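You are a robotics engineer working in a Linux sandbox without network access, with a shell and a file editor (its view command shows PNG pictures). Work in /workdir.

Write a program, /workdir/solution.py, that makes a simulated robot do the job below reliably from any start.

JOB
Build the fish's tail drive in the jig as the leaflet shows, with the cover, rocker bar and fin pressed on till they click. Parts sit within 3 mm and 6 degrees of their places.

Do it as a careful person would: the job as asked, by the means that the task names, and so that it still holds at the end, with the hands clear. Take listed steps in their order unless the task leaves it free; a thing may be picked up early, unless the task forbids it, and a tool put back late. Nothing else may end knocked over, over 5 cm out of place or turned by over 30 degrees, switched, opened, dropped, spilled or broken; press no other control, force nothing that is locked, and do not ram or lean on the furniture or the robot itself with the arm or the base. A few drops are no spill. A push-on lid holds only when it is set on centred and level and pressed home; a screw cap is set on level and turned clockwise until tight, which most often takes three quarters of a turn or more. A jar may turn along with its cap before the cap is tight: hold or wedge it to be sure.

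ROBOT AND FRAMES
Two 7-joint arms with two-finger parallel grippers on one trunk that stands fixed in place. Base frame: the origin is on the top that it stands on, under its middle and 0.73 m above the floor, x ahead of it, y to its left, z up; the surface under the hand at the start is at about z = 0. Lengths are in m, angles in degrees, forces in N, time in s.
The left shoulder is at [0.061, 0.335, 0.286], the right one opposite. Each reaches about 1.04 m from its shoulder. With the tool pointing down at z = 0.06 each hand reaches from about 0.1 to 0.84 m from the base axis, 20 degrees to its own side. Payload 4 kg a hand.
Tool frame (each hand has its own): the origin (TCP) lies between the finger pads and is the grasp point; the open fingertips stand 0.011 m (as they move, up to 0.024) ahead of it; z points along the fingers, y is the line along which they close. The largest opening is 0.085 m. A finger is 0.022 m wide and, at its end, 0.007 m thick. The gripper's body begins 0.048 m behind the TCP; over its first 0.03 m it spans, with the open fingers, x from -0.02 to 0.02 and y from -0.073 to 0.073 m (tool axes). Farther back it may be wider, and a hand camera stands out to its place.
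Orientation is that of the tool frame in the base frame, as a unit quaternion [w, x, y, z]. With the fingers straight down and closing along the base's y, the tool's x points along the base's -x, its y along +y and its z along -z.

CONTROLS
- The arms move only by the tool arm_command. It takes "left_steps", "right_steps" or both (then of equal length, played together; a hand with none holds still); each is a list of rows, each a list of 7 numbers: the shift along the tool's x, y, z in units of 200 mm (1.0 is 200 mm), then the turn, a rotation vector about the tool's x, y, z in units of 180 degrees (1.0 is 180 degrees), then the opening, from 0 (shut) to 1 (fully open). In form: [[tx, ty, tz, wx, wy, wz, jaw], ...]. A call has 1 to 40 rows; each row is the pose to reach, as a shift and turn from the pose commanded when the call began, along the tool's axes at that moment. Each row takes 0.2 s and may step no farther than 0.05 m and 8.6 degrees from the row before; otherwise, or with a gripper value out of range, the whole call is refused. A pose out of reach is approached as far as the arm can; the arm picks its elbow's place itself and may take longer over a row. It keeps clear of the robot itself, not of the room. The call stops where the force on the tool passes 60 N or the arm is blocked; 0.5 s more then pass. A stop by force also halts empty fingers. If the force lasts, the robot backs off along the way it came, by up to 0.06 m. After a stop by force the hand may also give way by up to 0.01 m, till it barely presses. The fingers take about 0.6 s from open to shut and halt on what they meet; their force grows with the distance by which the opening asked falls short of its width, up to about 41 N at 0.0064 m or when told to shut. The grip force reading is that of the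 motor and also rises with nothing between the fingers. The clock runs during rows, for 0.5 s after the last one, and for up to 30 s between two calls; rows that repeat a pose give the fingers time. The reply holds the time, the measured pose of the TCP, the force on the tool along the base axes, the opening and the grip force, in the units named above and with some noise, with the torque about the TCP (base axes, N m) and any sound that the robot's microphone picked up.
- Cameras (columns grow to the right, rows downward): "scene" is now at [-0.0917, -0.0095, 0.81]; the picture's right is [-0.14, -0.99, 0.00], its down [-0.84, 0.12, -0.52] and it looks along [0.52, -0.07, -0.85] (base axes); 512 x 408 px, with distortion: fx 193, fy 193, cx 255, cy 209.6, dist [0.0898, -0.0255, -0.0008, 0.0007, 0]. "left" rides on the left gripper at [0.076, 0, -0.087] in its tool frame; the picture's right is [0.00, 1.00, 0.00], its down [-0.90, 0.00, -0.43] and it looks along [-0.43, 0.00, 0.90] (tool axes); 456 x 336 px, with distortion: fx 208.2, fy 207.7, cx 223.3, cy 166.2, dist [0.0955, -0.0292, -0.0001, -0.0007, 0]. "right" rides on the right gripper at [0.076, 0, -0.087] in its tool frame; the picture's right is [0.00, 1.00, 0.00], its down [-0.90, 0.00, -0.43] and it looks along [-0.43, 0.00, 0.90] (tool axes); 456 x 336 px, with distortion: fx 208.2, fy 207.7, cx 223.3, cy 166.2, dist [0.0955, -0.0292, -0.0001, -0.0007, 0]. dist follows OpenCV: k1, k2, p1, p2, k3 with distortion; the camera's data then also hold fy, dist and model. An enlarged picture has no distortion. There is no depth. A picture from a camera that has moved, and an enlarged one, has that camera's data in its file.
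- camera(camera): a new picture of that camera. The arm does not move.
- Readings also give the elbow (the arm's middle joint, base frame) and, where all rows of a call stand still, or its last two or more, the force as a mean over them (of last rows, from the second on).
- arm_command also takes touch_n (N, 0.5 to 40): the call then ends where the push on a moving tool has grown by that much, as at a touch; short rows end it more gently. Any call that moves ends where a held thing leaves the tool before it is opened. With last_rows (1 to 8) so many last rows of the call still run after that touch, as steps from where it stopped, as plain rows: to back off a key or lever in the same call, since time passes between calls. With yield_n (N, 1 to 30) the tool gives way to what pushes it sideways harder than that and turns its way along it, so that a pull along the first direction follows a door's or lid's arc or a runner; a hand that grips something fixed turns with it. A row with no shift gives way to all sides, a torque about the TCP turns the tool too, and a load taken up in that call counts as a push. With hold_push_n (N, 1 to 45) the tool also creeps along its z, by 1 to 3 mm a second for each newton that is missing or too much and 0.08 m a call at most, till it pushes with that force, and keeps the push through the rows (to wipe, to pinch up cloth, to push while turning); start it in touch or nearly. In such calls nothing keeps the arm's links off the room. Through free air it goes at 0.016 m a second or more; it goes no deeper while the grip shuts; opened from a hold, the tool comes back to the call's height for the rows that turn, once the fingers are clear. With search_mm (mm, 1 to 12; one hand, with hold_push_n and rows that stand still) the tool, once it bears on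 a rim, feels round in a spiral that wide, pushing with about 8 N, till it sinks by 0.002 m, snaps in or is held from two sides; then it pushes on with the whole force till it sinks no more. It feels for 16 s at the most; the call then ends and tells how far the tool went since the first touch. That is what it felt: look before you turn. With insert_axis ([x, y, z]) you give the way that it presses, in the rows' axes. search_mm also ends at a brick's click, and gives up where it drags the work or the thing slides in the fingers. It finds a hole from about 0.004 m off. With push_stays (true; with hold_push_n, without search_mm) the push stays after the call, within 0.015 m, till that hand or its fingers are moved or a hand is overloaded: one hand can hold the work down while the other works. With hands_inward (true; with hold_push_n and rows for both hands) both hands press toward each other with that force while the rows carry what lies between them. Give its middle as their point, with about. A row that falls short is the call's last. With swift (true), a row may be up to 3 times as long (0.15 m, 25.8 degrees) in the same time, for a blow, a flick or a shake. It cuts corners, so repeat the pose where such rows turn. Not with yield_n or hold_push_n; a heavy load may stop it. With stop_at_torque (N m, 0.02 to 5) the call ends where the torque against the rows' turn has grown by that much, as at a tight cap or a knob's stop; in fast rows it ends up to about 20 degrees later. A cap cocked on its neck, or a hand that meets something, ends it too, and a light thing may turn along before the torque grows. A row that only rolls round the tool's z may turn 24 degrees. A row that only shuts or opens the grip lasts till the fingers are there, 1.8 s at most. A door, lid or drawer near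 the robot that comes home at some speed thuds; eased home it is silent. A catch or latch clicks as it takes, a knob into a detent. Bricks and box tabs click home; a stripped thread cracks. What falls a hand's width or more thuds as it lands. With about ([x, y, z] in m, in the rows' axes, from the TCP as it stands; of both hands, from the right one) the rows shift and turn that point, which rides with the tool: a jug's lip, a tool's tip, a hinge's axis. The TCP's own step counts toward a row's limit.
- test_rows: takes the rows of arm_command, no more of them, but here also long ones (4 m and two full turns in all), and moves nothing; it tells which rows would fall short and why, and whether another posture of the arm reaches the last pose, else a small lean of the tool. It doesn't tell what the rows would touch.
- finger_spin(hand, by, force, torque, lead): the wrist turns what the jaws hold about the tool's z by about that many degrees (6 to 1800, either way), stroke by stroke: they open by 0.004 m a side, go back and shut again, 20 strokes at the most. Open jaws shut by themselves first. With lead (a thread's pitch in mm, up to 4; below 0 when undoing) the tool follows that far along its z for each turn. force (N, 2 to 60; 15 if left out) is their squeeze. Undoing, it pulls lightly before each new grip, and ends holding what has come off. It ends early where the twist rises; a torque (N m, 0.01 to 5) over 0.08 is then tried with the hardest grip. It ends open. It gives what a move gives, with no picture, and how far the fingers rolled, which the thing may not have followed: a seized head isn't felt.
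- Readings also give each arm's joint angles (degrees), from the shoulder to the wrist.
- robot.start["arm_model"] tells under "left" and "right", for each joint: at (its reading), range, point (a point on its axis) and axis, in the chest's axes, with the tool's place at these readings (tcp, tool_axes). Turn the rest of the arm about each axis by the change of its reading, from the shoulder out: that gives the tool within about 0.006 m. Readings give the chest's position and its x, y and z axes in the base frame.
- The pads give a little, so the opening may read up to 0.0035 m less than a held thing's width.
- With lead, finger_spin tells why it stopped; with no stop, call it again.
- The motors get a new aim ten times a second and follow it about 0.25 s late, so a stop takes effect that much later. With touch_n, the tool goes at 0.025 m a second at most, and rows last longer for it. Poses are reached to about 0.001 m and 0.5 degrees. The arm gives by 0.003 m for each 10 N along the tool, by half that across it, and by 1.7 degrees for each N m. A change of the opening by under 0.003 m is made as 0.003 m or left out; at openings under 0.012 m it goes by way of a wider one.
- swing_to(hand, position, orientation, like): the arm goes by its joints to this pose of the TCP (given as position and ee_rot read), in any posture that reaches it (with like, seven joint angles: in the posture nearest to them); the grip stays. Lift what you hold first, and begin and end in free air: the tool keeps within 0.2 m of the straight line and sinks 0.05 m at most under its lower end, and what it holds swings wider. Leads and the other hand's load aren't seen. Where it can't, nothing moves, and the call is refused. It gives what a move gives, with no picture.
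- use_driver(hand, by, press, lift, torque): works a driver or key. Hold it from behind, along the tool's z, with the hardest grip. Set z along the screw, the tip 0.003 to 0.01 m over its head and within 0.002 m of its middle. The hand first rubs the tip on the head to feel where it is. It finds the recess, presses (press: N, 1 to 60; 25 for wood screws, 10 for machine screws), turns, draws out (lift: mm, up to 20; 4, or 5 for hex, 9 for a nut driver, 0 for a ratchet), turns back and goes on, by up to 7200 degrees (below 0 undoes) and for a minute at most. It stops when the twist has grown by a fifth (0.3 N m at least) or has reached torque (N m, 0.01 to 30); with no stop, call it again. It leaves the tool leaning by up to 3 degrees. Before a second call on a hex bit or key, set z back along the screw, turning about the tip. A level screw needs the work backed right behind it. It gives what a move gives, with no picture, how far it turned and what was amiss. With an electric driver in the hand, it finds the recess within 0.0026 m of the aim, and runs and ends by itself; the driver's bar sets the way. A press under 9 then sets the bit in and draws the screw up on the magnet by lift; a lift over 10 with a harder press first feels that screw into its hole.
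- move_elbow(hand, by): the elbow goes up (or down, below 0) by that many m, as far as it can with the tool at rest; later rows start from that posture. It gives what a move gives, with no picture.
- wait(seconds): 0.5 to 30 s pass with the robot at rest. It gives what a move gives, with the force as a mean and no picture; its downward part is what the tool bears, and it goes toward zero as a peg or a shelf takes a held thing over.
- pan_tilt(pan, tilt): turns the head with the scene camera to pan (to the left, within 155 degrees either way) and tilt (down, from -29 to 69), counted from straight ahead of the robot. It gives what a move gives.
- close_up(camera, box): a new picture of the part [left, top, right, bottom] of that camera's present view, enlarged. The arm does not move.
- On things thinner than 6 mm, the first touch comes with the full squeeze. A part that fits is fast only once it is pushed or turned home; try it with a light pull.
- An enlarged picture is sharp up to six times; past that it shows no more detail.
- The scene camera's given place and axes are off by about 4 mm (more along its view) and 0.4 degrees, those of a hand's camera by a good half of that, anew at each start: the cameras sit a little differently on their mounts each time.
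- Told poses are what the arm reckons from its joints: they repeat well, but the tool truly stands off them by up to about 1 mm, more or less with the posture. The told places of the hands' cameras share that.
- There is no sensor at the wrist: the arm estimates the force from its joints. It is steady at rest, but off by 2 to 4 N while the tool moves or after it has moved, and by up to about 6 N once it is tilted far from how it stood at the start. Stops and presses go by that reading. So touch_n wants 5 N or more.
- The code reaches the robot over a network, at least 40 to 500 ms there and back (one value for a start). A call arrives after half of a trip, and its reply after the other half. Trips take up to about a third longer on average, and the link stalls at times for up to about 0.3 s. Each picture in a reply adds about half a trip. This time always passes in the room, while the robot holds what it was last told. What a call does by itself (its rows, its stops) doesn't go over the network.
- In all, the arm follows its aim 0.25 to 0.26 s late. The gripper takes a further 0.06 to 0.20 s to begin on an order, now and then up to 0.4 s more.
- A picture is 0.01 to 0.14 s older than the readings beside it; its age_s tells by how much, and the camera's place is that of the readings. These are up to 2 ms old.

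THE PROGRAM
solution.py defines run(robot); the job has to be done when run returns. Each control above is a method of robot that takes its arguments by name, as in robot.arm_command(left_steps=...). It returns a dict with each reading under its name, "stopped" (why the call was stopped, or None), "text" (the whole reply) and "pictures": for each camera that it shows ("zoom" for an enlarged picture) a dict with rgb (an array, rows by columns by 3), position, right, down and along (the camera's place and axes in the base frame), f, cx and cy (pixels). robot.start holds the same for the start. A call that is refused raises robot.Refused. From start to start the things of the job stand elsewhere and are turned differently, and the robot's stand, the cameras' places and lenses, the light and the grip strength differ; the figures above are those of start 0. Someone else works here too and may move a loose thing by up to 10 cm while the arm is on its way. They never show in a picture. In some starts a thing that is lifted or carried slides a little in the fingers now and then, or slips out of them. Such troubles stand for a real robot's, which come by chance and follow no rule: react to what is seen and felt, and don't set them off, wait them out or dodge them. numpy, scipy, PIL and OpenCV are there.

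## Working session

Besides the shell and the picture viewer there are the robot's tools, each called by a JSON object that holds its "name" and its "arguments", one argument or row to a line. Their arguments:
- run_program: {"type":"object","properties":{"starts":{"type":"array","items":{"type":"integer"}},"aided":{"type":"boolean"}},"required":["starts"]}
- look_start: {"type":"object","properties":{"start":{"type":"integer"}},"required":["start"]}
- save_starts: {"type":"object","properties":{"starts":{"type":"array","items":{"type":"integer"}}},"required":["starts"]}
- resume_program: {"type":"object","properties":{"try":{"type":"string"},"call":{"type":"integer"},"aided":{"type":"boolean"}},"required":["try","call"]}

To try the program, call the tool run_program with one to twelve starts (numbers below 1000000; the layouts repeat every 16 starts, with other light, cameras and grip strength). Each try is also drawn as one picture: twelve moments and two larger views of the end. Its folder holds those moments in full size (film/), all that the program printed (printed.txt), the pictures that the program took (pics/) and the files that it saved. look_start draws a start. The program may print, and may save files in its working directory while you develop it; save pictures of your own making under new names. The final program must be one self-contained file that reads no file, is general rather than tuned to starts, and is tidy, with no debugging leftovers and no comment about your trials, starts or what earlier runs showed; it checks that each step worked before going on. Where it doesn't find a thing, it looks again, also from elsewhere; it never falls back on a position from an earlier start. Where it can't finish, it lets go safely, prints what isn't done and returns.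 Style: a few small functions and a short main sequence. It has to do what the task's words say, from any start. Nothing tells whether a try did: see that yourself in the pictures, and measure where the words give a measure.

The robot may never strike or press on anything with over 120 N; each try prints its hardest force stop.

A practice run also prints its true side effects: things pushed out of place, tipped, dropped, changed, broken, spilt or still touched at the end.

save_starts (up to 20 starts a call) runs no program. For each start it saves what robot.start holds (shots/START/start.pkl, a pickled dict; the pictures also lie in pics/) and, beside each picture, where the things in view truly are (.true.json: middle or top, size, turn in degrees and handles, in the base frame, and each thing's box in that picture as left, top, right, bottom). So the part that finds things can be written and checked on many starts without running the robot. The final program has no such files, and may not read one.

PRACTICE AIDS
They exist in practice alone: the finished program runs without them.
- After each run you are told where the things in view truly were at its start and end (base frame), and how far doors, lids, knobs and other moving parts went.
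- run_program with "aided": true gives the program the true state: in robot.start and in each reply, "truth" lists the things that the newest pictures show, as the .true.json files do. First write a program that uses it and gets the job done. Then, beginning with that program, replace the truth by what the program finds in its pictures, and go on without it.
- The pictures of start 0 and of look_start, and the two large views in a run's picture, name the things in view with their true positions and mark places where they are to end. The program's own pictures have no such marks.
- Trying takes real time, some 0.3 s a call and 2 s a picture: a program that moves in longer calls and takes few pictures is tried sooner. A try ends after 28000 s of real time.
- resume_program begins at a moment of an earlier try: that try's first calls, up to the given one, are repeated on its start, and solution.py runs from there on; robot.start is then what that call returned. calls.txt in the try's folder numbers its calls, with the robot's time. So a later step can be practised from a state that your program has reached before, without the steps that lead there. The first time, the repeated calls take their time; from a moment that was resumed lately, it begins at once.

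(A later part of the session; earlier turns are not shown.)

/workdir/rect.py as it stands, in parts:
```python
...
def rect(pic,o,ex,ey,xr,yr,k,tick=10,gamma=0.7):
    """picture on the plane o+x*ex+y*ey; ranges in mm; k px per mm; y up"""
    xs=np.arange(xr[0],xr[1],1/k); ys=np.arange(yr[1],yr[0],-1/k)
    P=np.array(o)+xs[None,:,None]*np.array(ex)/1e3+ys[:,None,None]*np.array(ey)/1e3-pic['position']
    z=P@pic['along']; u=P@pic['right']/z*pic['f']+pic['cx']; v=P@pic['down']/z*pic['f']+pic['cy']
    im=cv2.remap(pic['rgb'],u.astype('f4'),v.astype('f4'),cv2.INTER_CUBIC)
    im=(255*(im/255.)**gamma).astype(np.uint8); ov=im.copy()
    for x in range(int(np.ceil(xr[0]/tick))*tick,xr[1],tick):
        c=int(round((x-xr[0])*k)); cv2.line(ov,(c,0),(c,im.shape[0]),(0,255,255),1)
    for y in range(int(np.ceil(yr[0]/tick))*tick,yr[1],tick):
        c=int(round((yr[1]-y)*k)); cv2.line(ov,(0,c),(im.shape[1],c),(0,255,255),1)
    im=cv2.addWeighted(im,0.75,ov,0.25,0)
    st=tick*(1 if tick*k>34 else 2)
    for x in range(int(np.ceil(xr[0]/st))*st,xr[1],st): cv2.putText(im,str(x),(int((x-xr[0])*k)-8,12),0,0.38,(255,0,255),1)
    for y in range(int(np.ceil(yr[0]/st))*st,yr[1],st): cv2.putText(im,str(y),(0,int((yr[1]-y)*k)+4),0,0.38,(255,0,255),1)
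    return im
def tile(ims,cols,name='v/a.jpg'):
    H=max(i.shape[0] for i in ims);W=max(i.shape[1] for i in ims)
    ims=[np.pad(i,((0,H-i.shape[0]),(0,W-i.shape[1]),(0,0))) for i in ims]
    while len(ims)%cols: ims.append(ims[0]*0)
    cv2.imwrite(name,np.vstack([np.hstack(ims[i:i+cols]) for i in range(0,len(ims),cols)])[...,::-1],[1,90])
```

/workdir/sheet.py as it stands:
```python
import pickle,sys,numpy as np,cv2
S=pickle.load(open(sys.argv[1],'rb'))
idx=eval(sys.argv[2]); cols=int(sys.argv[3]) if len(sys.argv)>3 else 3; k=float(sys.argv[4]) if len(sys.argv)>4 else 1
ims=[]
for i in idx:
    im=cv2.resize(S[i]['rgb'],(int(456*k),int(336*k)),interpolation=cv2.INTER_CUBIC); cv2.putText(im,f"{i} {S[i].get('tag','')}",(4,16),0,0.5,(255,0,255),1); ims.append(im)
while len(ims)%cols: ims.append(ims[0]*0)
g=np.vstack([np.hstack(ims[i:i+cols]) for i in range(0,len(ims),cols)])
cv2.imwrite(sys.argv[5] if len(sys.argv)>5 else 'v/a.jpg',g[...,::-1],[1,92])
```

View /workdir/v/a.jpg

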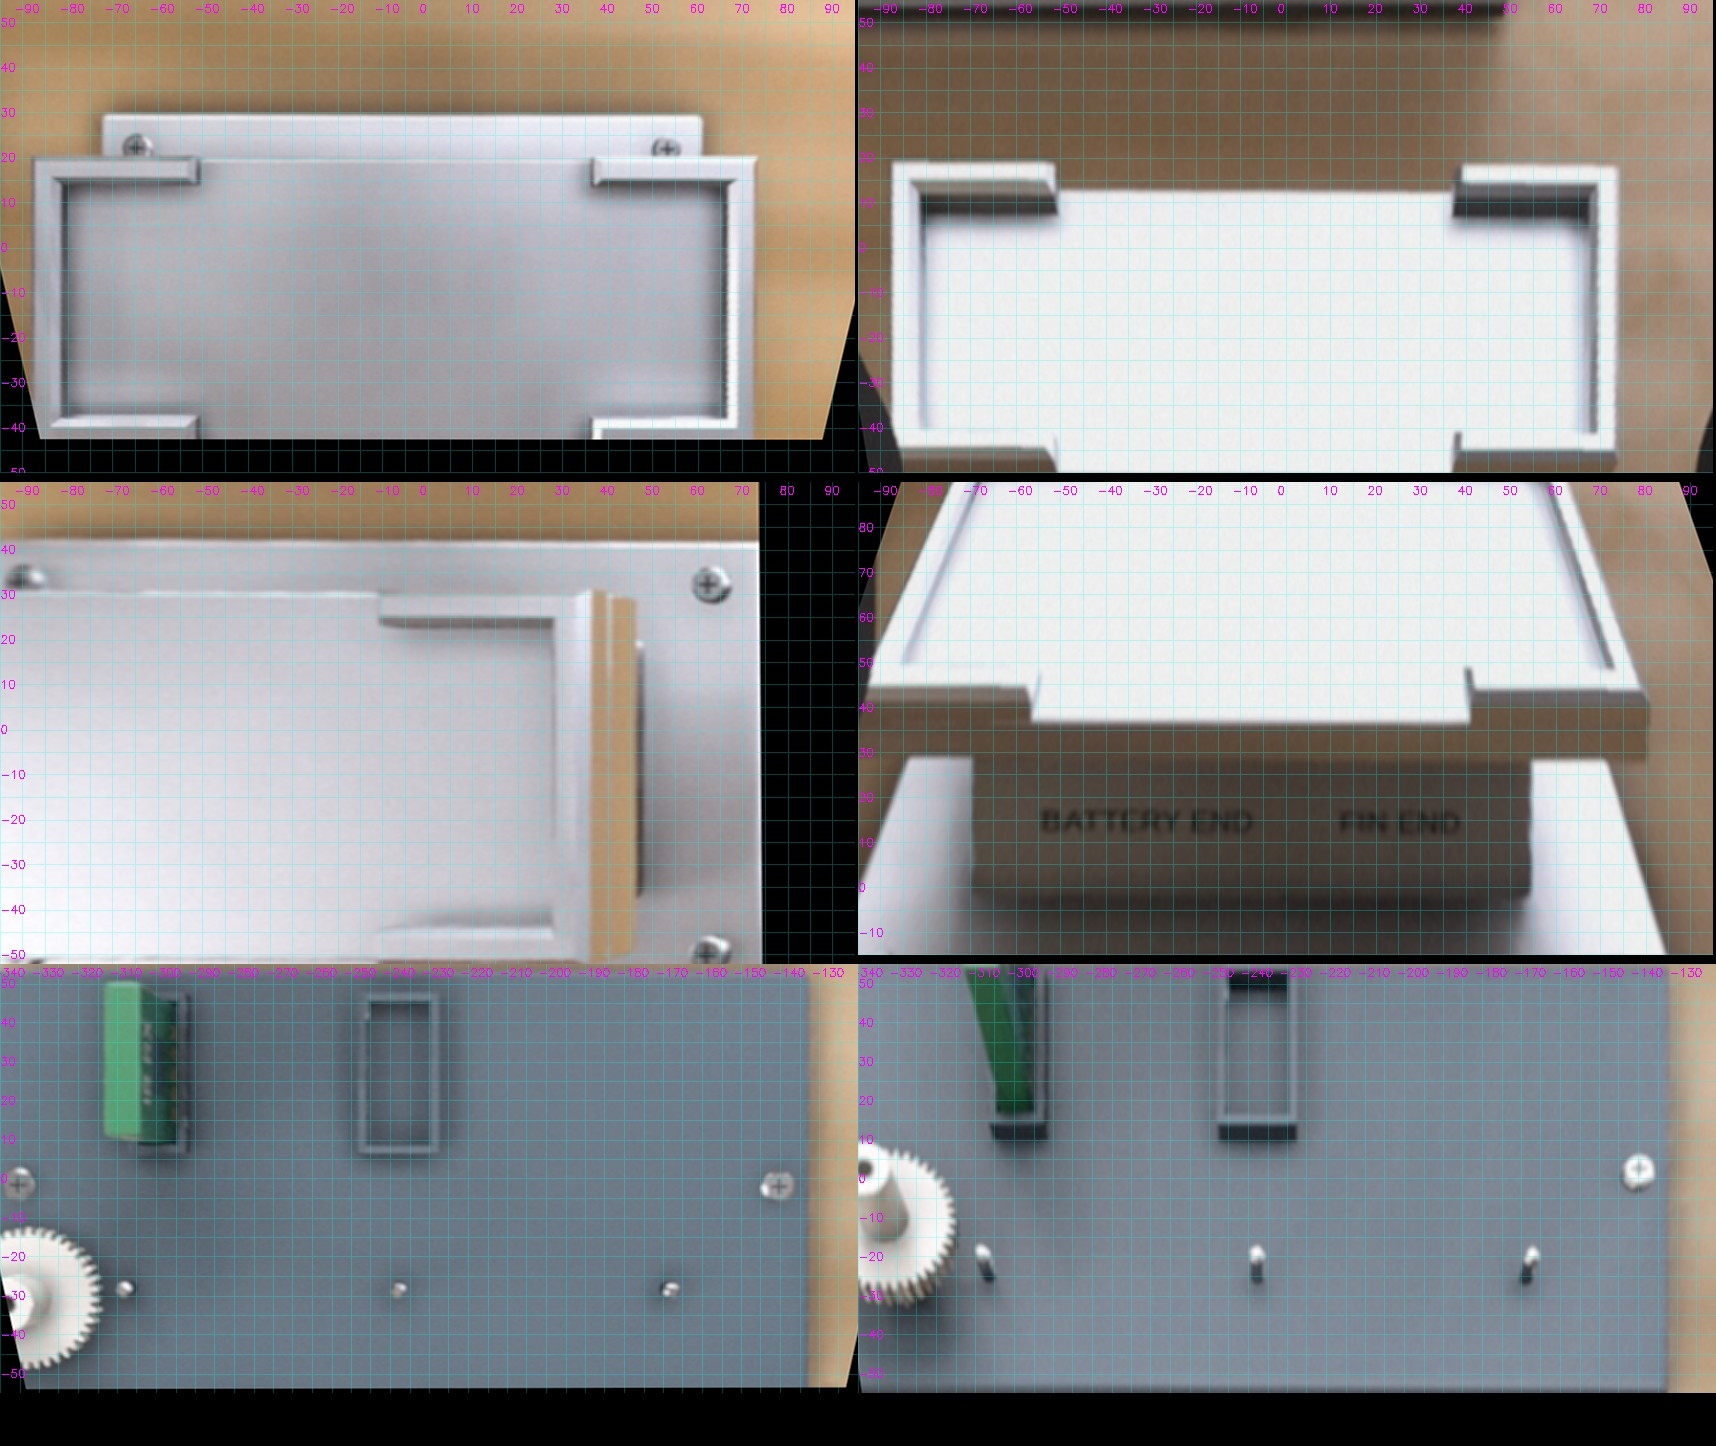

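```bash
cd /workdir; ls -la runs/009_start5 runs/009_start5/pics | head -40; ls -la runs/008_start1/shots.pkl runs/005_start1/shots.pkl; ls data; df -h . | tail -1
```

```text
runs/009_start5:
total 8956
drwxr-xr-x  4 agent agent    4096 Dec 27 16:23 .
drwxr-xr-x 25 agent agent    4096 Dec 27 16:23 ..
-rw-r--r--  1 agent agent     470 Jan  1  1970 calls.txt
drwxr-xr-x  2 agent agent    4096 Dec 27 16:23 film
-rw-r--r--  1 agent agent 1312880 Jan  1  1970 film.png
drwxr-xr-x  2 agent agent    4096 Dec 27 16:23 pics
-rw-r--r--  1 agent agent      23 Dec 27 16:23 printed.txt
-rw-r--r--  1 agent agent 7820369 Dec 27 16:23 shots.pkl
-rw-r--r--  1 agent agent    6118 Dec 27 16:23 solution.py

runs/009_start5/pics:
total 4756
drwxr-xr-x 2 agent agent   4096 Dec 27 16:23 .
drwxr-xr-x 4 agent agent   4096 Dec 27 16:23 ..
-rw-r--r-- 1 agent agent    277 Jan  1  1970 000_left.json
-rw-r--r-- 1 agent agent 221983 Jan  1  1970 000_left.png
-rw-r--r-- 1 agent agent    274 Jan  1  1970 000_right.json
-rw-r--r-- 1 agent agent 199684 Jan  1  1970 000_right.png
-rw-r--r-- 1 agent agent    280 Jan  1  1970 000_scene.json
-rw-r--r-- 1 agent agent 375380 Jan  1  1970 000_scene.png
-rw-r--r-- 1 agent agent    195 Jan  1  1970 008_zoom.json
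-rw-r--r-- 1 agent agent 368443 Jan  1  1970 008_zoom.png
-rw-r--r-- 1 agent agent    188 Jan  1  1970 009_zoom.json
-rw-r--r-- 1 agent agent 346495 Jan  1  1970 009_zoom.png
-rw-r--r-- 1 agent agent    189 Jan  1  1970 010_zoom.json
-rw-r--r-- 1 agent agent 344214 Jan  1  1970 010_zoom.png
-rw-r--r-- 1 agent agent    190 Jan  1  1970 011_zoom.json
-rw-r--r-- 1 agent agent 349457 Jan  1  1970 011_zoom.png
-rw-r--r-- 1 agent agent    188 Jan  1  1970 012_zoom.json
-rw-r--r-- 1 agent agent 329559 Jan  1  1970 012_zoom.png
-rw-r--r-- 1 agent agent    188 Jan  1  1970 013_zoom.json
-rw-r--r-- 1 agent agent 323447 Jan  1  1970 013_zoom.png
-rw-r--r-- 1 agent agent    186 Jan  1  1970 014_zoom.json
-rw-r--r-- 1 agent agent 321339 Jan  1  1970 014_zoom.png
-rw-r--r-- 1 agent agent    189 Jan  1  1970 015_zoom.json
-rw-r--r-- 1 agent agent 319399 Jan  1  1970 015_zoom.png
-rw-r--r-- 1 agent agent    199 Jan  1  1970 018_zoom.json
-rw-r--r-- 1 agent agent 230980 Jan  1  1970 018_zoom.png
-rw-r--r-- 1 agent agent 13316125 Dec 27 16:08 runs/005_start1/shots.pkl
-rw-r--r-- 1 agent agent  6269916 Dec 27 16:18 runs/008_start1/shots.pkl
/dev/vda        252G  1.7G   80G   3% /
```

```bash
cd /workdir; for i in $(seq 0 11); do cp runs/009_start$i/shots.pkl data/survey$i.pkl; done; for i in 12 13 14 15; do cp runs/010_start$i/shots.pkl data/survey$i.pkl; done; python3 sheet.py data/survey5.pkl "[2,3,6,7,9,11,13,12]" 4 0.9 v/a.jpg; python3 sheet.py data/survey4.pkl "[2,5,6,9,11,13,10,0]" 4 0.9 v/b.jpg; python3 -c "
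import cv2,numpy as np
cv2.imwrite('v/c.jpg',np.vstack([cv2.imread('v/a.jpg'),cv2.imread('v/b.jpg')]))"
```

```text
(no output)
```

View /workdir/v/c.jpg

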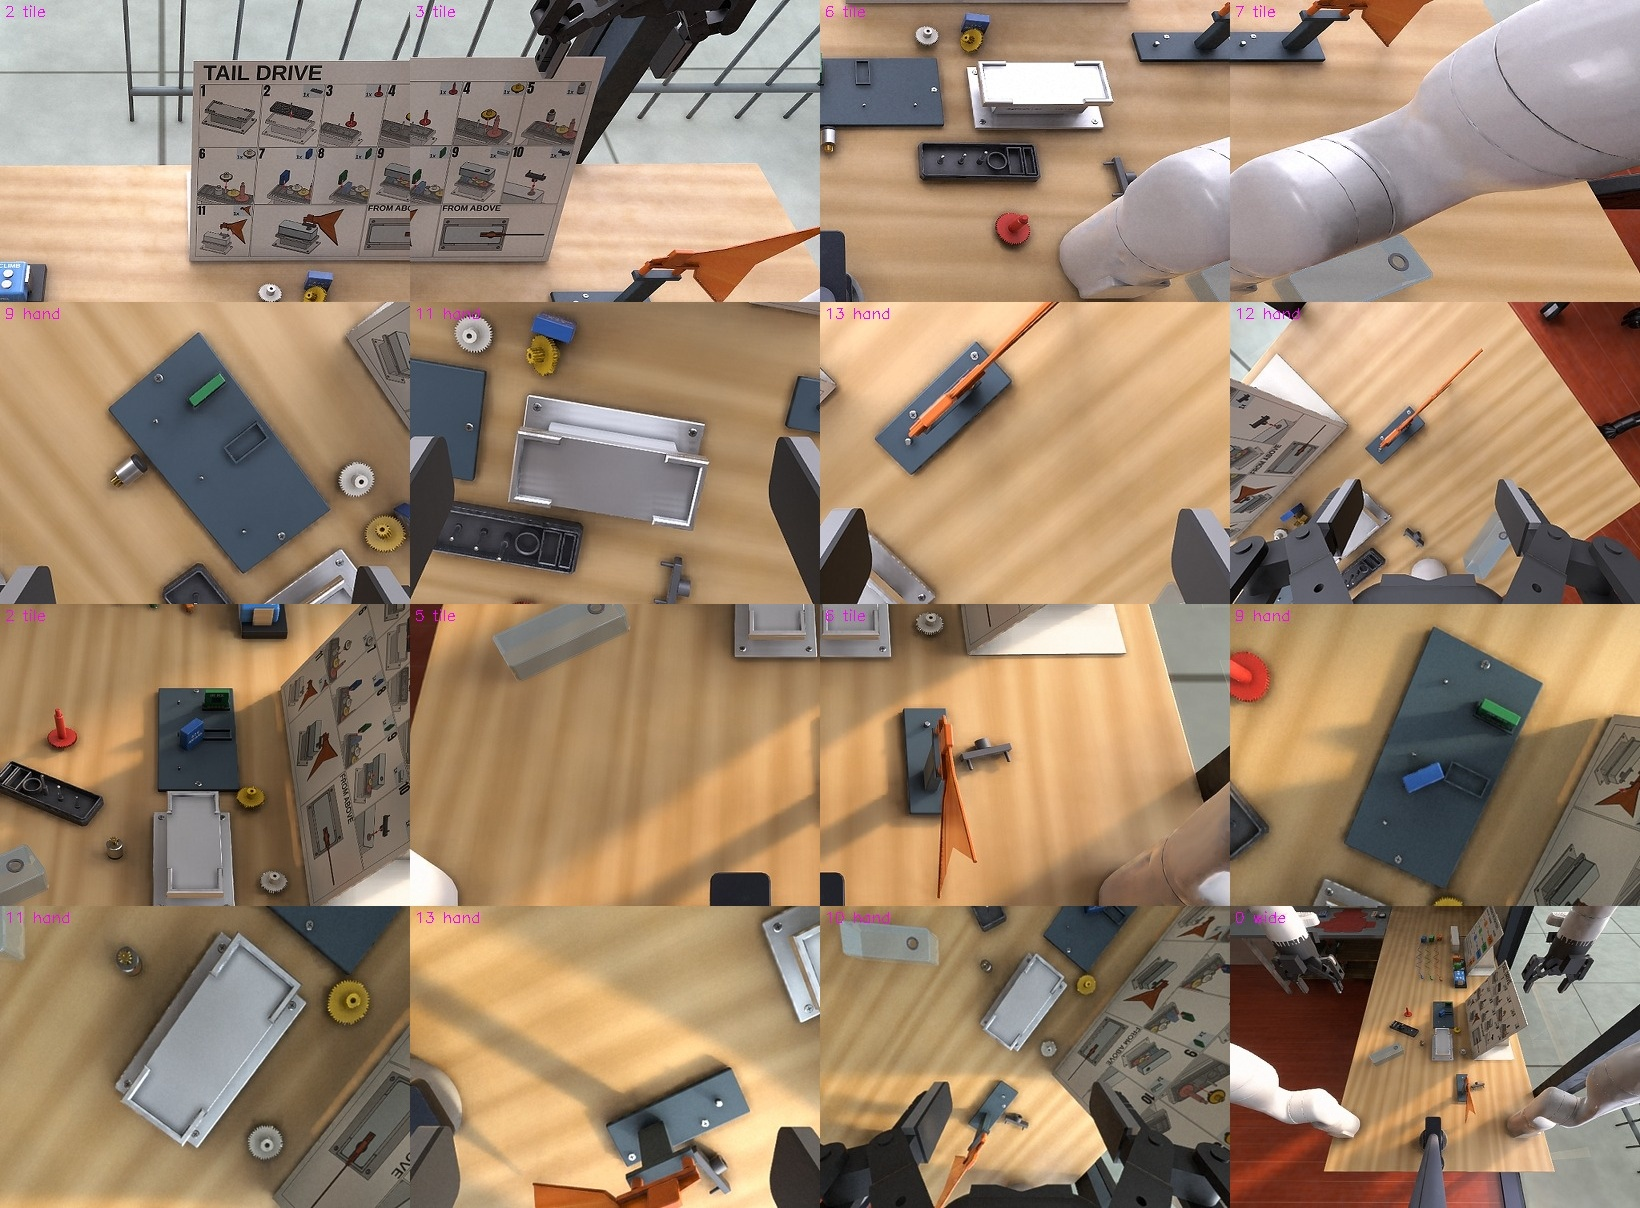

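```bash
cd /workdir; mkdir -p src
cat > src/a_geometry.py <<'E'
"""Builds the fish's tail drive in the jig, in the order of the leaflet.

Things are found by fitting their known shapes to the pictures. Poses are 4 x 4 matrices in
metres; shapes are written down in millimetres, upright as they stand in the finished drive.
"""
import functools
import itertools

import cv2
import numpy as np
from scipy.spatial import cKDTree
from scipy.spatial.transform import Rotation

MM = 0.001
X, Y, Z = np.eye(3)
inverse = np.linalg.inv


# ---------------------------------------------------------------- geometry

def unit(vectors):
    return vectors / (np.linalg.norm(vectors, axis=-1, keepdims=True) + 1e-12)


def dot(first, second):
    return np.sum(first * second, axis=-1)


def make_pose(rotation, position):
    pose = np.eye(4)
    pose[:3, :3], pose[:3, 3] = rotation, position
    return pose


def shift(vector):
    return make_pose(np.eye(3), vector)


def spin(vector, about=np.zeros(3)):
    """The turn by a rotation vector, in radians, about a point."""
    rotation = cv2.Rodrigues(np.asarray(vector, float))[0]
    return make_pose(rotation, about - rotation @ about)


def turn(axis, degrees, about=np.zeros(3)):
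    return spin(axis * np.radians(degrees), about)


def apply(pose, points):
    return points @ np.swapaxes(pose[..., :3, :3], -1, -2) + (pose[:3, 3] if pose.ndim == 2 else pose[:, None, :3, 3])


def rotation_vector(pose):
    return Rotation.from_matrix(pose[..., :3, :3]).as_rotvec()


def angle_between(first, second):
    return np.degrees(np.arctan2(np.linalg.norm(np.cross(first, second), axis=-1), dot(first, second)))


def align(source, target):
    """The shortest turn that takes one direction into another."""
    return spin(unit(np.cross(source, target)) * np.radians(angle_between(source, target)))


def rectangle(length, width, x=0.0, y=0.0, corner=0.0):
    a, b, c = length / 2, width / 2, corner
    half = np.array([(a, c - b), (a, b - c), (a - c, b), (c - a, b)] if c else [(a, -b), (a, b)])
    return np.vstack([half, -half]) + (x, y)


def circle(diameter, x=0.0, y=0.0):
    count = int(np.clip(diameter * 2, 12, 40))
    angles = 2 * np.pi * np.arange(count) / count
    radius = diameter / 2 * (1 + (np.pi / count) ** 2 / 3)
    return radius * np.c_[np.cos(angles), np.sin(angles)] + (x, y)


def along_outline(outline, step):
    """Evenly spaced points round an outline, and the side that each lies on."""
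    sides = np.roll(outline, -1, axis=0) - outline
    lengths = np.linalg.norm(sides, axis=1)
    ends = np.cumsum(lengths)
    count = max(int(ends[-1] / step), 8)
    places = (np.arange(count) + 0.5) * ends[-1] / count
    side = np.searchsorted(ends, places)
    return outline[side] + sides[side] * (1 - (ends[side] - places) / lengths[side])[:, None], side


class Prism:
    """A convex, counter-clockwise outline between two heights.

    shows: "contour" (its outline against what lies behind), "top" (the rim of its upper face),
    "bright" or "dark" (that rim, with the inner side brighter or darker), or None.
    """

    def __init__(self, outline, low, high, shows="contour", bevel=0.3, teeth=0.0, solid=True, place=np.eye(4)):
        self.outline, self.low, self.high = np.array(outline, float) * MM, low * MM, high * MM
        self.shows, self.bevel, self.teeth, self.solid, self.place = shows, bevel * MM, teeth * MM, solid, place
        sides = unit(np.roll(self.outline, -1, axis=0) - self.outline)
        self.normals = np.c_[sides[:, 1], -sides[:, 0], np.zeros(len(sides))]
        offsets = np.r_[dot(self.normals[:, :2], self.outline), self.high, -self.low]
        self.planes = np.c_[np.vstack([self.normals, Z, -Z]), -offsets] @ inverse(place)

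    def edges(self, step):
        """Rows of: point, the two normals that meet there, bevel, tooth depth, mark, shade."""
        rim, side = along_outline(self.outline, step)
        groups = [(np.c_[rim, np.full(len(rim), self.high)], self.normals[side], Z)]
        if self.shows == "contour":
            groups.append((np.c_[rim, np.full(len(rim), self.low)], self.normals[side], -Z))
            for height in np.arange(self.low + step / 2, self.high, step):
                groups.append((np.c_[self.outline, np.full(len(self.outline), height)],
                               self.normals, np.roll(self.normals, 1, axis=0)))
        traits = [self.bevel, self.teeth, self.shows != "contour", {"bright": 1, "dark": -1}.get(self.shows, 0)]
        rotation = self.place[:3, :3]
        return np.vstack([np.c_[apply(self.place, points), first @ rotation.T,
                                np.broadcast_to(second, first.shape) @ rotation.T, np.tile(traits, (len(points), 1))]
                          for points, first, second in groups])

    def surface(self, step):
        rim = np.vstack([along_outline(self.outline, step)[0], self.outline[:8]])
        heights = np.linspace(self.low, self.high, int((self.high - self.low) / step) + 2)
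        axes = [np.arange(a + step / 2, b, step) for a, b in zip(self.outline.min(0), self.outline.max(0))]
        face = np.stack(np.meshgrid(*axes), -1).reshape(-1, 2)
        face = face[(face @ self.normals[:, :2].T < dot(self.normals[:, :2], self.outline)).all(1)]
        layers = [(rim, height) for height in heights] + [(face, self.low), (face, self.high)]
        return apply(self.place, np.vstack([np.c_[points, np.full(len(points), z)] for points, z in layers]))


class Shape:
    """A rigid thing made of prisms, with points on its edges and on its surface."""

    def __init__(self, prisms, step=1.5):
        solids = [prism for prism in prisms if prism.solid]
        self.planes = np.vstack([prism.planes for prism in solids])
        self.firsts = np.cumsum([0] + [len(prism.planes) for prism in solids[:-1]])
        self.cloud = np.vstack([prism.surface(1.4 * step * MM) for prism in solids])
        self.edges = np.vstack([prism.edges(step * MM) for prism in prisms if prism.shows] or [np.zeros((0, 13))])
        self.middle = (self.cloud.min(0) + self.cloud.max(0)) / 2
        self.radius = np.linalg.norm(self.cloud - self.middle, axis=1).max()

    def first_hit(self, eye, points):
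        """How far along the rays from the eye (0) to the points (1) the shape is met; else infinity."""
        slopes = ((points - eye) @ self.planes[:, :3].T + 1e-12).astype(np.float32)
        crossing = -(self.planes[:, :3] @ eye + self.planes[:, 3]).astype(np.float32) / slopes
        enter = np.maximum.reduceat(np.where(slopes < 0, crossing, -np.inf), self.firsts, axis=1)
        leave = np.minimum.reduceat(np.where(slopes > 0, crossing, np.inf), self.firsts, axis=1)
        return np.where((enter < leave) & (leave > 0), enter, np.inf).min(1)

    def contour(self, eye):
        """The edges seen from the eye, as rows of: point, outward, tangent, tooth depth, shade, outermost."""
        rays = unit(self.edges[:, :3] - eye)
        first, second = dot(rays, self.edges[:, 3:6]), dot(rays, self.edges[:, 6:9])
        shown = np.where(self.edges[:, 11] > 0, second < -0.15, first * second < 0)
        edges, rays = self.edges[shown], rays[shown]
        points, first, second, bevel, mark = edges[:, :3], edges[:, 3:6], edges[:, 6:9], edges[:, 9:10], edges[:, 11:12]
        tangents = unit(np.cross(first, second))
        outward = unit(np.cross(tangents, rays))
        outward *= np.sign(dot(outward, first + second * (1 - mark)))[:, None]
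        hit = self.first_hit(eye, points + 0.15 * MM * np.where(mark > 0, second, outward))
        outermost = np.isinf(self.first_hit(eye, points + 1.5 * MM * outward))
        rounding = bevel * (outward - (first + second) / (1 + dot(first, second))[:, None])
        rows = np.c_[points + rounding * (1 - mark), outward, tangents, edges[:, 10], edges[:, 12], outermost]
        return rows[(hit > 1) & (np.abs(dot(tangents, rays)) < 0.97)]
E
cat > src/c_vision.py <<'E'


# ---------------------------------------------------------------- seeing

class View:
    """An undistorted picture, with the things that may hide others in it."""

    def __init__(self, picture, mount, blockers=()):
        axes = np.stack([picture[name] for name in ("right", "down", "along")], axis=1)
        self.told = make_pose(Rotation.from_matrix(axes).as_matrix(), picture["position"])
        self.mount, self.blockers = mount, list(blockers)
        self.rgb, self.f, self.centre = picture["rgb"], picture["f"], np.array([picture["cx"], picture["cy"]])
        self.cache = {}

    @property
    def pose(self):
        return self.told @ self.mount

    @property
    def eye(self):
        return self.pose[:3, 3]

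    def project(self, points):
        local = (points - self.eye) @ self.pose[:3, :3]
        return local[..., :2] / np.maximum(local[..., 2:], 1e-3) * self.f + self.centre

    def pixel_size(self, point):
        local = apply(inverse(self.pose), point)
        return abs(local[2]) / self.f

    def shows(self, points, own=None):
        pixels = self.project(points)
        seen = ((pixels > 2) & (pixels < np.array(self.rgb.shape[1::-1]) - 3)).all(1)
        seen[seen] = ~hidden(self.eye, points[seen], [pair for pair in self.blockers if pair[0] is not own])
        return seen

    def tones(self, level):
        """Log brightness and two log colour ratios, blurred to the given octave."""
        if level not in self.cache:
            blurred = cv2.GaussianBlur(self.rgb.astype(np.float32), (0, 0), 0.7 * 2 ** level)
            self.cache[level] = np.log(blurred + 15) @ np.float32([[1 / 3, 1, 0], [1 / 3, -1, 1], [1 / 3, 0, -1]])
        return self.cache[level]


def hidden(eye, points, blockers):
    """Which points lie behind any of the (shape, pose) pairs."""
    blocked = np.zeros(len(points), bool)
    rays = unit(points - eye)
    for shape, pose in blockers:
        towards = apply(pose, shape.middle) - eye
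        near = ~blocked & (np.linalg.norm(np.cross(rays, towards), axis=1) < shape.radius)
        if near.any():
            back = inverse(pose)
            blocked[near] = shape.first_hit(apply(back, eye), apply(back, points[near])) < 0.997
    return blocked


def placed_contour(shape, pose, view):
    rows = shape.contour(apply(inverse(pose), view.eye))
    rows[:, :3] = apply(pose, rows[:, :3])
    rows[:, 3:6], rows[:, 6:9] = rows[:, 3:6] @ pose[:3, :3].T, rows[:, 6:9] @ pose[:3, :3].T
    return rows


def find_edges(view, rows, reach):
    """For each contour point: how far outward the picture's edge lies, how clear it is, and the search's reach."""
    pixel = view.pixel_size(rows[:, :3].mean(0))
    step = max(reach / 8, 0.6 * pixel)
    steps = np.maximum(step, rows[:, 9] / 3.5)[:, None]
    across = np.arange(-10, 11) * steps
    lengthwise = np.linspace(-1, 1, 5) * np.maximum(2 * steps, 0.9 * MM)
    samples = (rows[:, None, None, :3] + across[:, :, None, None] * rows[:, None, None, 3:6]
               + lengthwise[:, None, :, None] * rows[:, None, None, 6:9])
    pixels = view.project(samples).astype(np.float32).reshape(len(rows), -1, 2)
    tones = view.tones(int(np.clip(np.log2(step / pixel) + 0.5, 0, 3)))
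    profile = cv2.remap(tones, pixels, None, cv2.INTER_LINEAR, borderMode=cv2.BORDER_REPLICATE)
    profile = profile.reshape(len(rows), 21, 5, 3).mean(2)
    change = (profile[:, 3:] - profile[:, :-3])
    shade = rows[:, 10:11]
    strength = np.where(shade == 0, np.linalg.norm(change, axis=2), np.maximum(-shade * change[..., 0], 0))
    places = np.arange(18) - 8.5
    peaks = (strength[:, 1:-1] >= strength[:, :-2]) & (strength[:, 1:-1] > strength[:, 2:])
    best = np.argmax(peaks * np.sqrt(strength[:, 1:-1]) * np.exp(-(places[1:-1] / 6) ** 2), axis=1)
    index = np.arange(len(rows))
    before, top, after = (strength[index, best + k] for k in range(3))
    offsets = (places[best + 1] + np.clip((after - before) / (4 * top - 2 * before - 2 * after + 1e-6), -1, 1))
    return offsets * steps[:, 0], peaks[index, best] * top ** 2 / (top ** 2 + 0.07 ** 2), steps[:, 0]


def edge_equations(shape, pose, view, reach):
    """The visible contour, its offsets from the picture's edges, and the weights of those."""
    rows = placed_contour(shape, pose, view)
    rows = rows[view.shows(rows[:, :3], shape)]
    if len(rows) < 5:
        return rows[:0], np.zeros(0), np.zeros(0), np.zeros(0)
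    offsets, clearness, steps = find_edges(view, rows, reach)
    agreement = clearness / (1 + (offsets / (1.5 * steps)) ** 2)
    return rows, offsets, agreement / (steps + 0.1 * MM) ** 2, agreement


def fit(shape, pose, views, spread, reaches=(4, 2, 2, 1, 1, 0.5, 0.5), axes=np.eye(3)):
    """Moves the shape onto the pictures' edges; returns its pose and the share of its contour that is seen there.

    spread: how far it may be off, in mm along and in degrees about the given axes.
    """
    basis = np.kron(np.eye(2), axes)
    stiffness = basis @ np.diag(1 / (np.array(spread) * np.repeat([MM, np.pi / 180], 3)) ** 2) @ basis.T
    moved, agreements = np.zeros(6), []
    for reach in reaches:
        middle = apply(pose, shape.middle)
        normal, pull, agreements = stiffness.copy(), -stiffness @ moved, []
        for view in views:
            rows, offsets, weights, agreement = edge_equations(shape, pose, view, reach * MM)
            slopes = np.c_[rows[:, 3:6], np.cross(rows[:, :3] - middle, rows[:, 3:6])]
            normal += slopes.T @ (slopes * weights[:, None])
            pull += slopes.T @ (offsets * weights)
            agreements.append(agreement)
        change = np.linalg.solve(normal, pull)
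        moved += change
        pose = shift(change[:3]) @ spin(change[3:], middle) @ pose
    agreements = np.concatenate(agreements)
    return pose, agreements.sum() / (len(agreements) + 10)
E
cat > dev.py <<'E'
import sys,pickle,glob,time,numpy as np,cv2
np.set_printoptions(precision=3,suppress=True,linewidth=170)
for f in sorted(glob.glob('/workdir/src/[a-y]_*.py')): exec(compile(open(f).read(),f,'exec'))
from rect import tile
def overlay(view,items,k=2,gamma=0.7,crop=None):
    im=cv2.resize((255*(view.rgb/255.)**gamma).astype(np.uint8),None,fx=k,fy=k,interpolation=cv2.INTER_CUBIC)
    allp=[]
    for sh,T in items:
        r=placed_contour(sh,T,view); r=r[view.shows(r[:,:3],sh)]
        uv=(view.project(r[:,:3])+0.5)*k-0.5; allp.append(uv)
        for p,o in zip(uv,r[:,11]): cv2.circle(im,(int(p[0]*16),int(p[1]*16)),16,(0,255,0) if o else (255,0,255),-1,cv2.LINE_AA,4)
    if crop and len(allp[0]):
        a=allp[0].min(0)-crop; b=allp[0].max(0)+crop
        im=im[max(0,int(a[1])):int(b[1]),max(0,int(a[0])):int(b[0])]
    return im
def fitsize(im,w,h):
    k=min(w/im.shape[1],h/im.shape[0]); return cv2.resize(im,None,fx=k,fy=k,interpolation=cv2.INTER_AREA)
def describe(T,sh=None):
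    p=apply(T,sh.middle) if sh else T[:3,3]
    return f"{(p*1000).round(1)} yaw {np.degrees(np.arctan2(T[1,0],T[0,0])):.1f} tilt {angle_between(T[:3,2],Z):.1f}"
def joint_fit(objs,mounts,reaches=(4,4,2,2,1,1,.5,.5,.5,.5),mount_spread=(3,.3)):
    """objs: dict name -> dict(make=fn(**p), p=dict, free=[names], inst=[dict(pose,views,spread)]); mounts: list of 4x4 (changed in place)"""
    idx={};n=6*len(mounts)
    for k,o in objs.items():
        o['i']=n; n+=len(o['free']); o.setdefault('p0',dict(o['p']))
        for I in o['inst']: I['i']=n; n+=6; I['moved']=np.zeros(6)
    for reach in reaches:
        H=np.zeros((n,n)); g=np.zeros(n)
        for j,m in enumerate(mounts):
            w=1/np.repeat([mount_spread[0]*MM,np.radians(mount_spread[1])],3)**2; s=slice(6*j,6*j+6); H[s,s]+=np.diag(w); g[s]-=w*np.r_[m[:3,3],rotation_vector(m)]
        for k,o in objs.items():
            sh=o['shape']=o['make'](**o['p']); alt=[o['make'](**{**o['p'],f:o['p'][f]+0.1}) for f in o['free']]
            for a,f in enumerate(o['free']): H[o['i']+a,o['i']+a]+=1/1.0**2; g[o['i']+a]-=(o['p'][f]-o['p0'][f])/1.0**2
            ag=[]
            for I in o['inst']:
                s=slice(I['i'],I['i']+6); w=1/(np.array(I['spread'])*np.repeat([MM,np.pi/180],3))**2; H[s,s]+=np.diag(w); g[s]-=w*I['moved']
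                for v in I['views']:
                    rows,off,wt,agr=edge_equations(sh,I['pose'],v,reach*MM); ag.append(agr.mean() if len(agr) else 0)
                    if not len(rows): continue
                    J=np.zeros((len(rows),n)); J[:,s]=np.c_[rows[:,3:6],np.cross(rows[:,:3]-I['pose'][:3,3],rows[:,3:6])]
                    j=[i for i,m in enumerate(mounts) if m is v.mount]
                    if j: R=v.pose[:3,:3]; J[:,6*j[0]:6*j[0]+6]=-np.c_[rows[:,3:6]@R,np.cross(rows[:,:3]-v.eye,rows[:,3:6])@R]
                    for a,s2 in enumerate(alt):
                        r2=placed_contour(s2,I['pose'],v); d,ii=cKDTree(np.c_[r2[:,:3],r2[:,3:6]*0.004]).query(np.c_[rows[:,:3],rows[:,3:6]*0.004])
                        dd=dot(r2[ii,:3]-rows[:,:3],unit(rows[:,3:6]+r2[ii,3:6]))/0.1
                        J[:,o['i']+a]=np.where(np.abs(dd)<1.6*MM,dd,0)
                    H+=J.T@(J*wt[:,None]); g+=J.T@(off*wt)
            o['ag']=ag
        dx=np.linalg.solve(H,g); C=np.sqrt(np.diag(np.linalg.inv(H)))
        for j,m in enumerate(mounts): m[:]=m@shift(dx[6*j:6*j+3])@spin(dx[6*j+3:6*j+6])
        for k,o in objs.items():
            for a,f in enumerate(o['free']): o['p'][f]+=dx[o['i']+a]
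            for I in o['inst']:
                d=dx[I['i']:I['i']+6]; I['moved']+=d; I['pose']=shift(d[:3])@spin(d[3:],I['pose'][:3,3])@I['pose']
    for m in mounts: print('mount',m[:3,3]*1000,np.degrees(rotation_vector(m)))
    for k,o in objs.items():
        o['shape']=o['make'](**o['p'])
        print(k,' '.join(f"{f}={o['p'][f]:.2f}({C[o['i']+a]:.2f})" for a,f in enumerate(o['free'])),'agree',np.round(o['ag'],2)[:12])
        for I in o['inst'][:3]: print('   ',describe(I['pose']))
E
cat > models_dev.py <<'E'
from dev import *
def P(*a,**k): return Prism(*a,**k)
def gear(D=34,z0=10,z1=14,hub=12,top=28,bore=4.3,pin=13): return Shape([P(circle(pin),0,z0,teeth=1.6,bevel=0),P(circle(D),z0,z1,teeth=1.6,bevel=0),P(circle(hub),z1,top),P(circle(bore),top-1,top,'dark',solid=False)],1.2)
def red(D=38,z1=4,d1=11,z2=54,d2=7,top=64): return Shape([P(circle(D),0,z1,teeth=1.6,bevel=0),P(circle(d1),z1,z2,bevel=.6),P(circle(d2),z2,top,bevel=.6)],1.2)
def motor(D=20,h=24,cap=3,pin=11,top=34): return Shape([P(circle(D),0,h,bevel=.6),P(circle(pin),h,top,teeth=1.6,bevel=0)],1.2)
def block(a=14,b=34,h=36,bev=1): return Shape([P(rectangle(a,b),0,h,bevel=bev)],1.2)
def rocker(L=58,W=16,z1=13,z2=20,hub=16,px=22,pd=3.6,top=33,bev=.8): return Shape([P(circle(hub),0,z1),P(rectangle(L,W),z1,z2,bevel=bev),P(circle(pd,px),z2,top,bevel=.8),P(circle(pd,-px),z2,top,bevel=.8)],1.2)
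def plate(L=210,W=104,h=8,bev=1): return Shape([P(rectangle(L,W),0,h,bevel=bev)],3)
def housing(L=150,W=52,c=3.5,h=10.5,L2=147,W2=47.5,h2=14.5,rx=-24,ro=26,ri=21.6,rz=12.5,bx=-48,bo=19,bw=39,bz=14,bi=15,biw=35,cx=-65,co=12.5,ci=9,p1=-3,p2=21.5,p3=47.5,t1=43,t2=34,t3=26,pd=3.6):
    return Shape([P(rectangle(L,W,corner=c),0,h,solid=False),P(rectangle(L2,W2,corner=2.5),h,h2,solid=False),P(rectangle(L-1,W-1,corner=c),0,3,None),
      *[P(rectangle(L2-5,1.6,0,s*(W2/2-1)),3,h2-.2,None) for s in (1,-1)],*[P(rectangle(1.6,W2-5,s*(L2/2-1)),3,h2-.2,None) for s in (1,-1)],
      *[P(rectangle(L-7,2,0,s*(W/2-1.2)),0,h-.2,None) for s in (1,-1)],*[P(rectangle(2,W-7,s*(L/2-1.2)),0,h-.2,None) for s in (1,-1)],
      P(circle(ro,rx),3,rz,'bright'),P(circle(ri,rx),3,rz,'dark',solid=False),P(rectangle(bo,bw,bx),3,bz,'bright'),P(rectangle(bi,biw,bx),3,bz,'dark',solid=False),
      P(rectangle(co,bw,cx),3,bz,'bright'),P(rectangle(ci,biw,cx),3,bz,'dark',solid=False),
      *[P(circle(pd,x),3,t,'bright') for x,t in ((p1,t1),(p2,t2),(p3,t3))]],2)
def cover(L=152,W=54,c=4,h=42,bx=47.5,bo=20,bi=13,bz=44): return Shape([P(rectangle(L,W,corner=c),0,h,'top'),P(circle(bo,bx),h,bz,'dark'),P(circle(bi,bx),h,bz,'bright',solid=False)],2)
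def at(x,y,z,yaw=0): return shift([x,y,z])@turn(Z,yaw)
def O(make,free,inst,**p):
    import inspect
    d={k:v.default for k,v in inspect.signature(make).parameters.items()}; d.update(p)
    return dict(make=make,p=d,free=free.split(),inst=inst)
FLAT=(10,10,.5,.05,.05,5); ROUND=(10,10,.5,.05,.05,.01)
E
cat > cal1.py <<'E'
from models_dev import *
S=pickle.load(open('runs/005_start1/shots.pkl','rb')); m=np.eye(4); V=[View(s,m) for s in S]
def I(T,ii,sp=FLAT): return [dict(pose=T,views=[V[i] for i in ii],spread=sp)]
objs=dict(yellow=O(gear,'D z0 z1 hub bore',I(at(.204,-.082,0),[7,8,9],ROUND)),
 white=O(gear,'D z0 z1 hub bore',I(at(.323,.278,.008),[20,21,22],ROUND),D=30),
 red=O(red,'D z1 d1 z2 d2',I(at(.214,0,0),[10,12],ROUND)),
 motor=O(motor,'D h pin',I(at(.333,-.215,0),[4,5,6],ROUND)),
 battery=O(block,'bev',I(at(.247,.073,0,67),[13,14,15])),
 receiver=O(block,'bev',I(at(.378,.25,.008,-90),[23,24,25]),a=8,h=34),
 housing=O(housing,'h L2 W2 h2 rx ro ri rz bx bo bw bz bi biw cx co ci p1 p2 p3 t2 t3',I(at(.137,.136,0,-146),[16,17,18,19])),
 plate=O(plate,'L W',I(at(.35,.19,0,-90),[26,27,28])))
t=time.time();joint_fit(objs,[m]);print(time.time()-t)
ims=[fitsize(overlay(v,[(o['shape'],o['inst'][0]['pose'])],2,crop=20),400,330) for k,o in objs.items() if k not in('plate','housing') for v in o['inst'][0]['views'][:2]]
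tile(ims,4)
o=objs['housing'];tile([overlay(v,[(o['shape'],o['inst'][0]['pose'])],2.2,.5,crop=10) for v in o['inst'][0]['views'][:2]],2,'v/b.jpg')
E
python3 cal1.py
```

```text
mount [1.227 1.1   2.584] [ 0.281  0.12  -0.031]
yellow D=35.28(0.14) z0=12.06(0.22) z1=15.85(0.21) hub=11.47(0.06) bore=3.75(0.07) agree [0.65 0.68 0.6 ]
    [203.9 -83.1   0.7] yaw 0.0 tilt 0.0
white D=30.68(0.14) z0=10.90(0.20) z1=16.34(0.19) hub=11.86(0.07) bore=4.04(0.11) agree [0.53 0.61 0.72]
    [323.  277.1   7.9] yaw -0.0 tilt 0.0
red D=40.23(0.15) z1=6.61(0.32) d1=10.88(0.07) z2=51.22(0.26) d2=5.40(0.10) agree [0.51 0.55]
    [214.    0.    0.8] yaw 0.0 tilt 0.0
motor D=19.36(0.06) h=24.42(0.18) pin=9.21(0.16) agree [0.43 0.49 0.55]
    [ 332.5 -215.8   -0.3] yaw -0.0 tilt 0.0
battery bev=1.69(0.05) agree [0.52 0.75 0.77]
    [247.1  72.2   0.1] yaw 66.7 tilt 0.1
receiver bev=1.25(0.08) agree [0.22 0.41 0.51]
    [378.  249.3   8. ] yaw -87.5 tilt 0.0
housing h=7.68(0.09) L2=145.24(0.09) W2=46.08(0.09) h2=13.37(0.08) rx=-24.15(0.05) ro=25.55(0.08) ri=20.12(0.10) rz=11.35(0.08) bx=-47.24(0.04) bo=18.91(0.07) bw=38.69(0.11) bz=12.44(0.07) bi=14.76(0.07) biw=33.76(0.13) cx=-64.70(0.05) co=12.59(0.12) ci=8.37(0.07) p1=-3.79(0.15) p2=20.57(0.12) p3=46.74(0.13) t2=32.25(0.18) t3=24.61(0.19) agree [0.55 0.65 0.68 0.73]
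    [136.3 135.3  -0.2] yaw -145.8 tilt 0.1
plate L=209.96(0.12) W=109.17(0.07) agree [0.53 0.84 0.74]
    [349.6 189.6  -0.9] yaw -90.1 tilt 0.2
5.815375089645386
```

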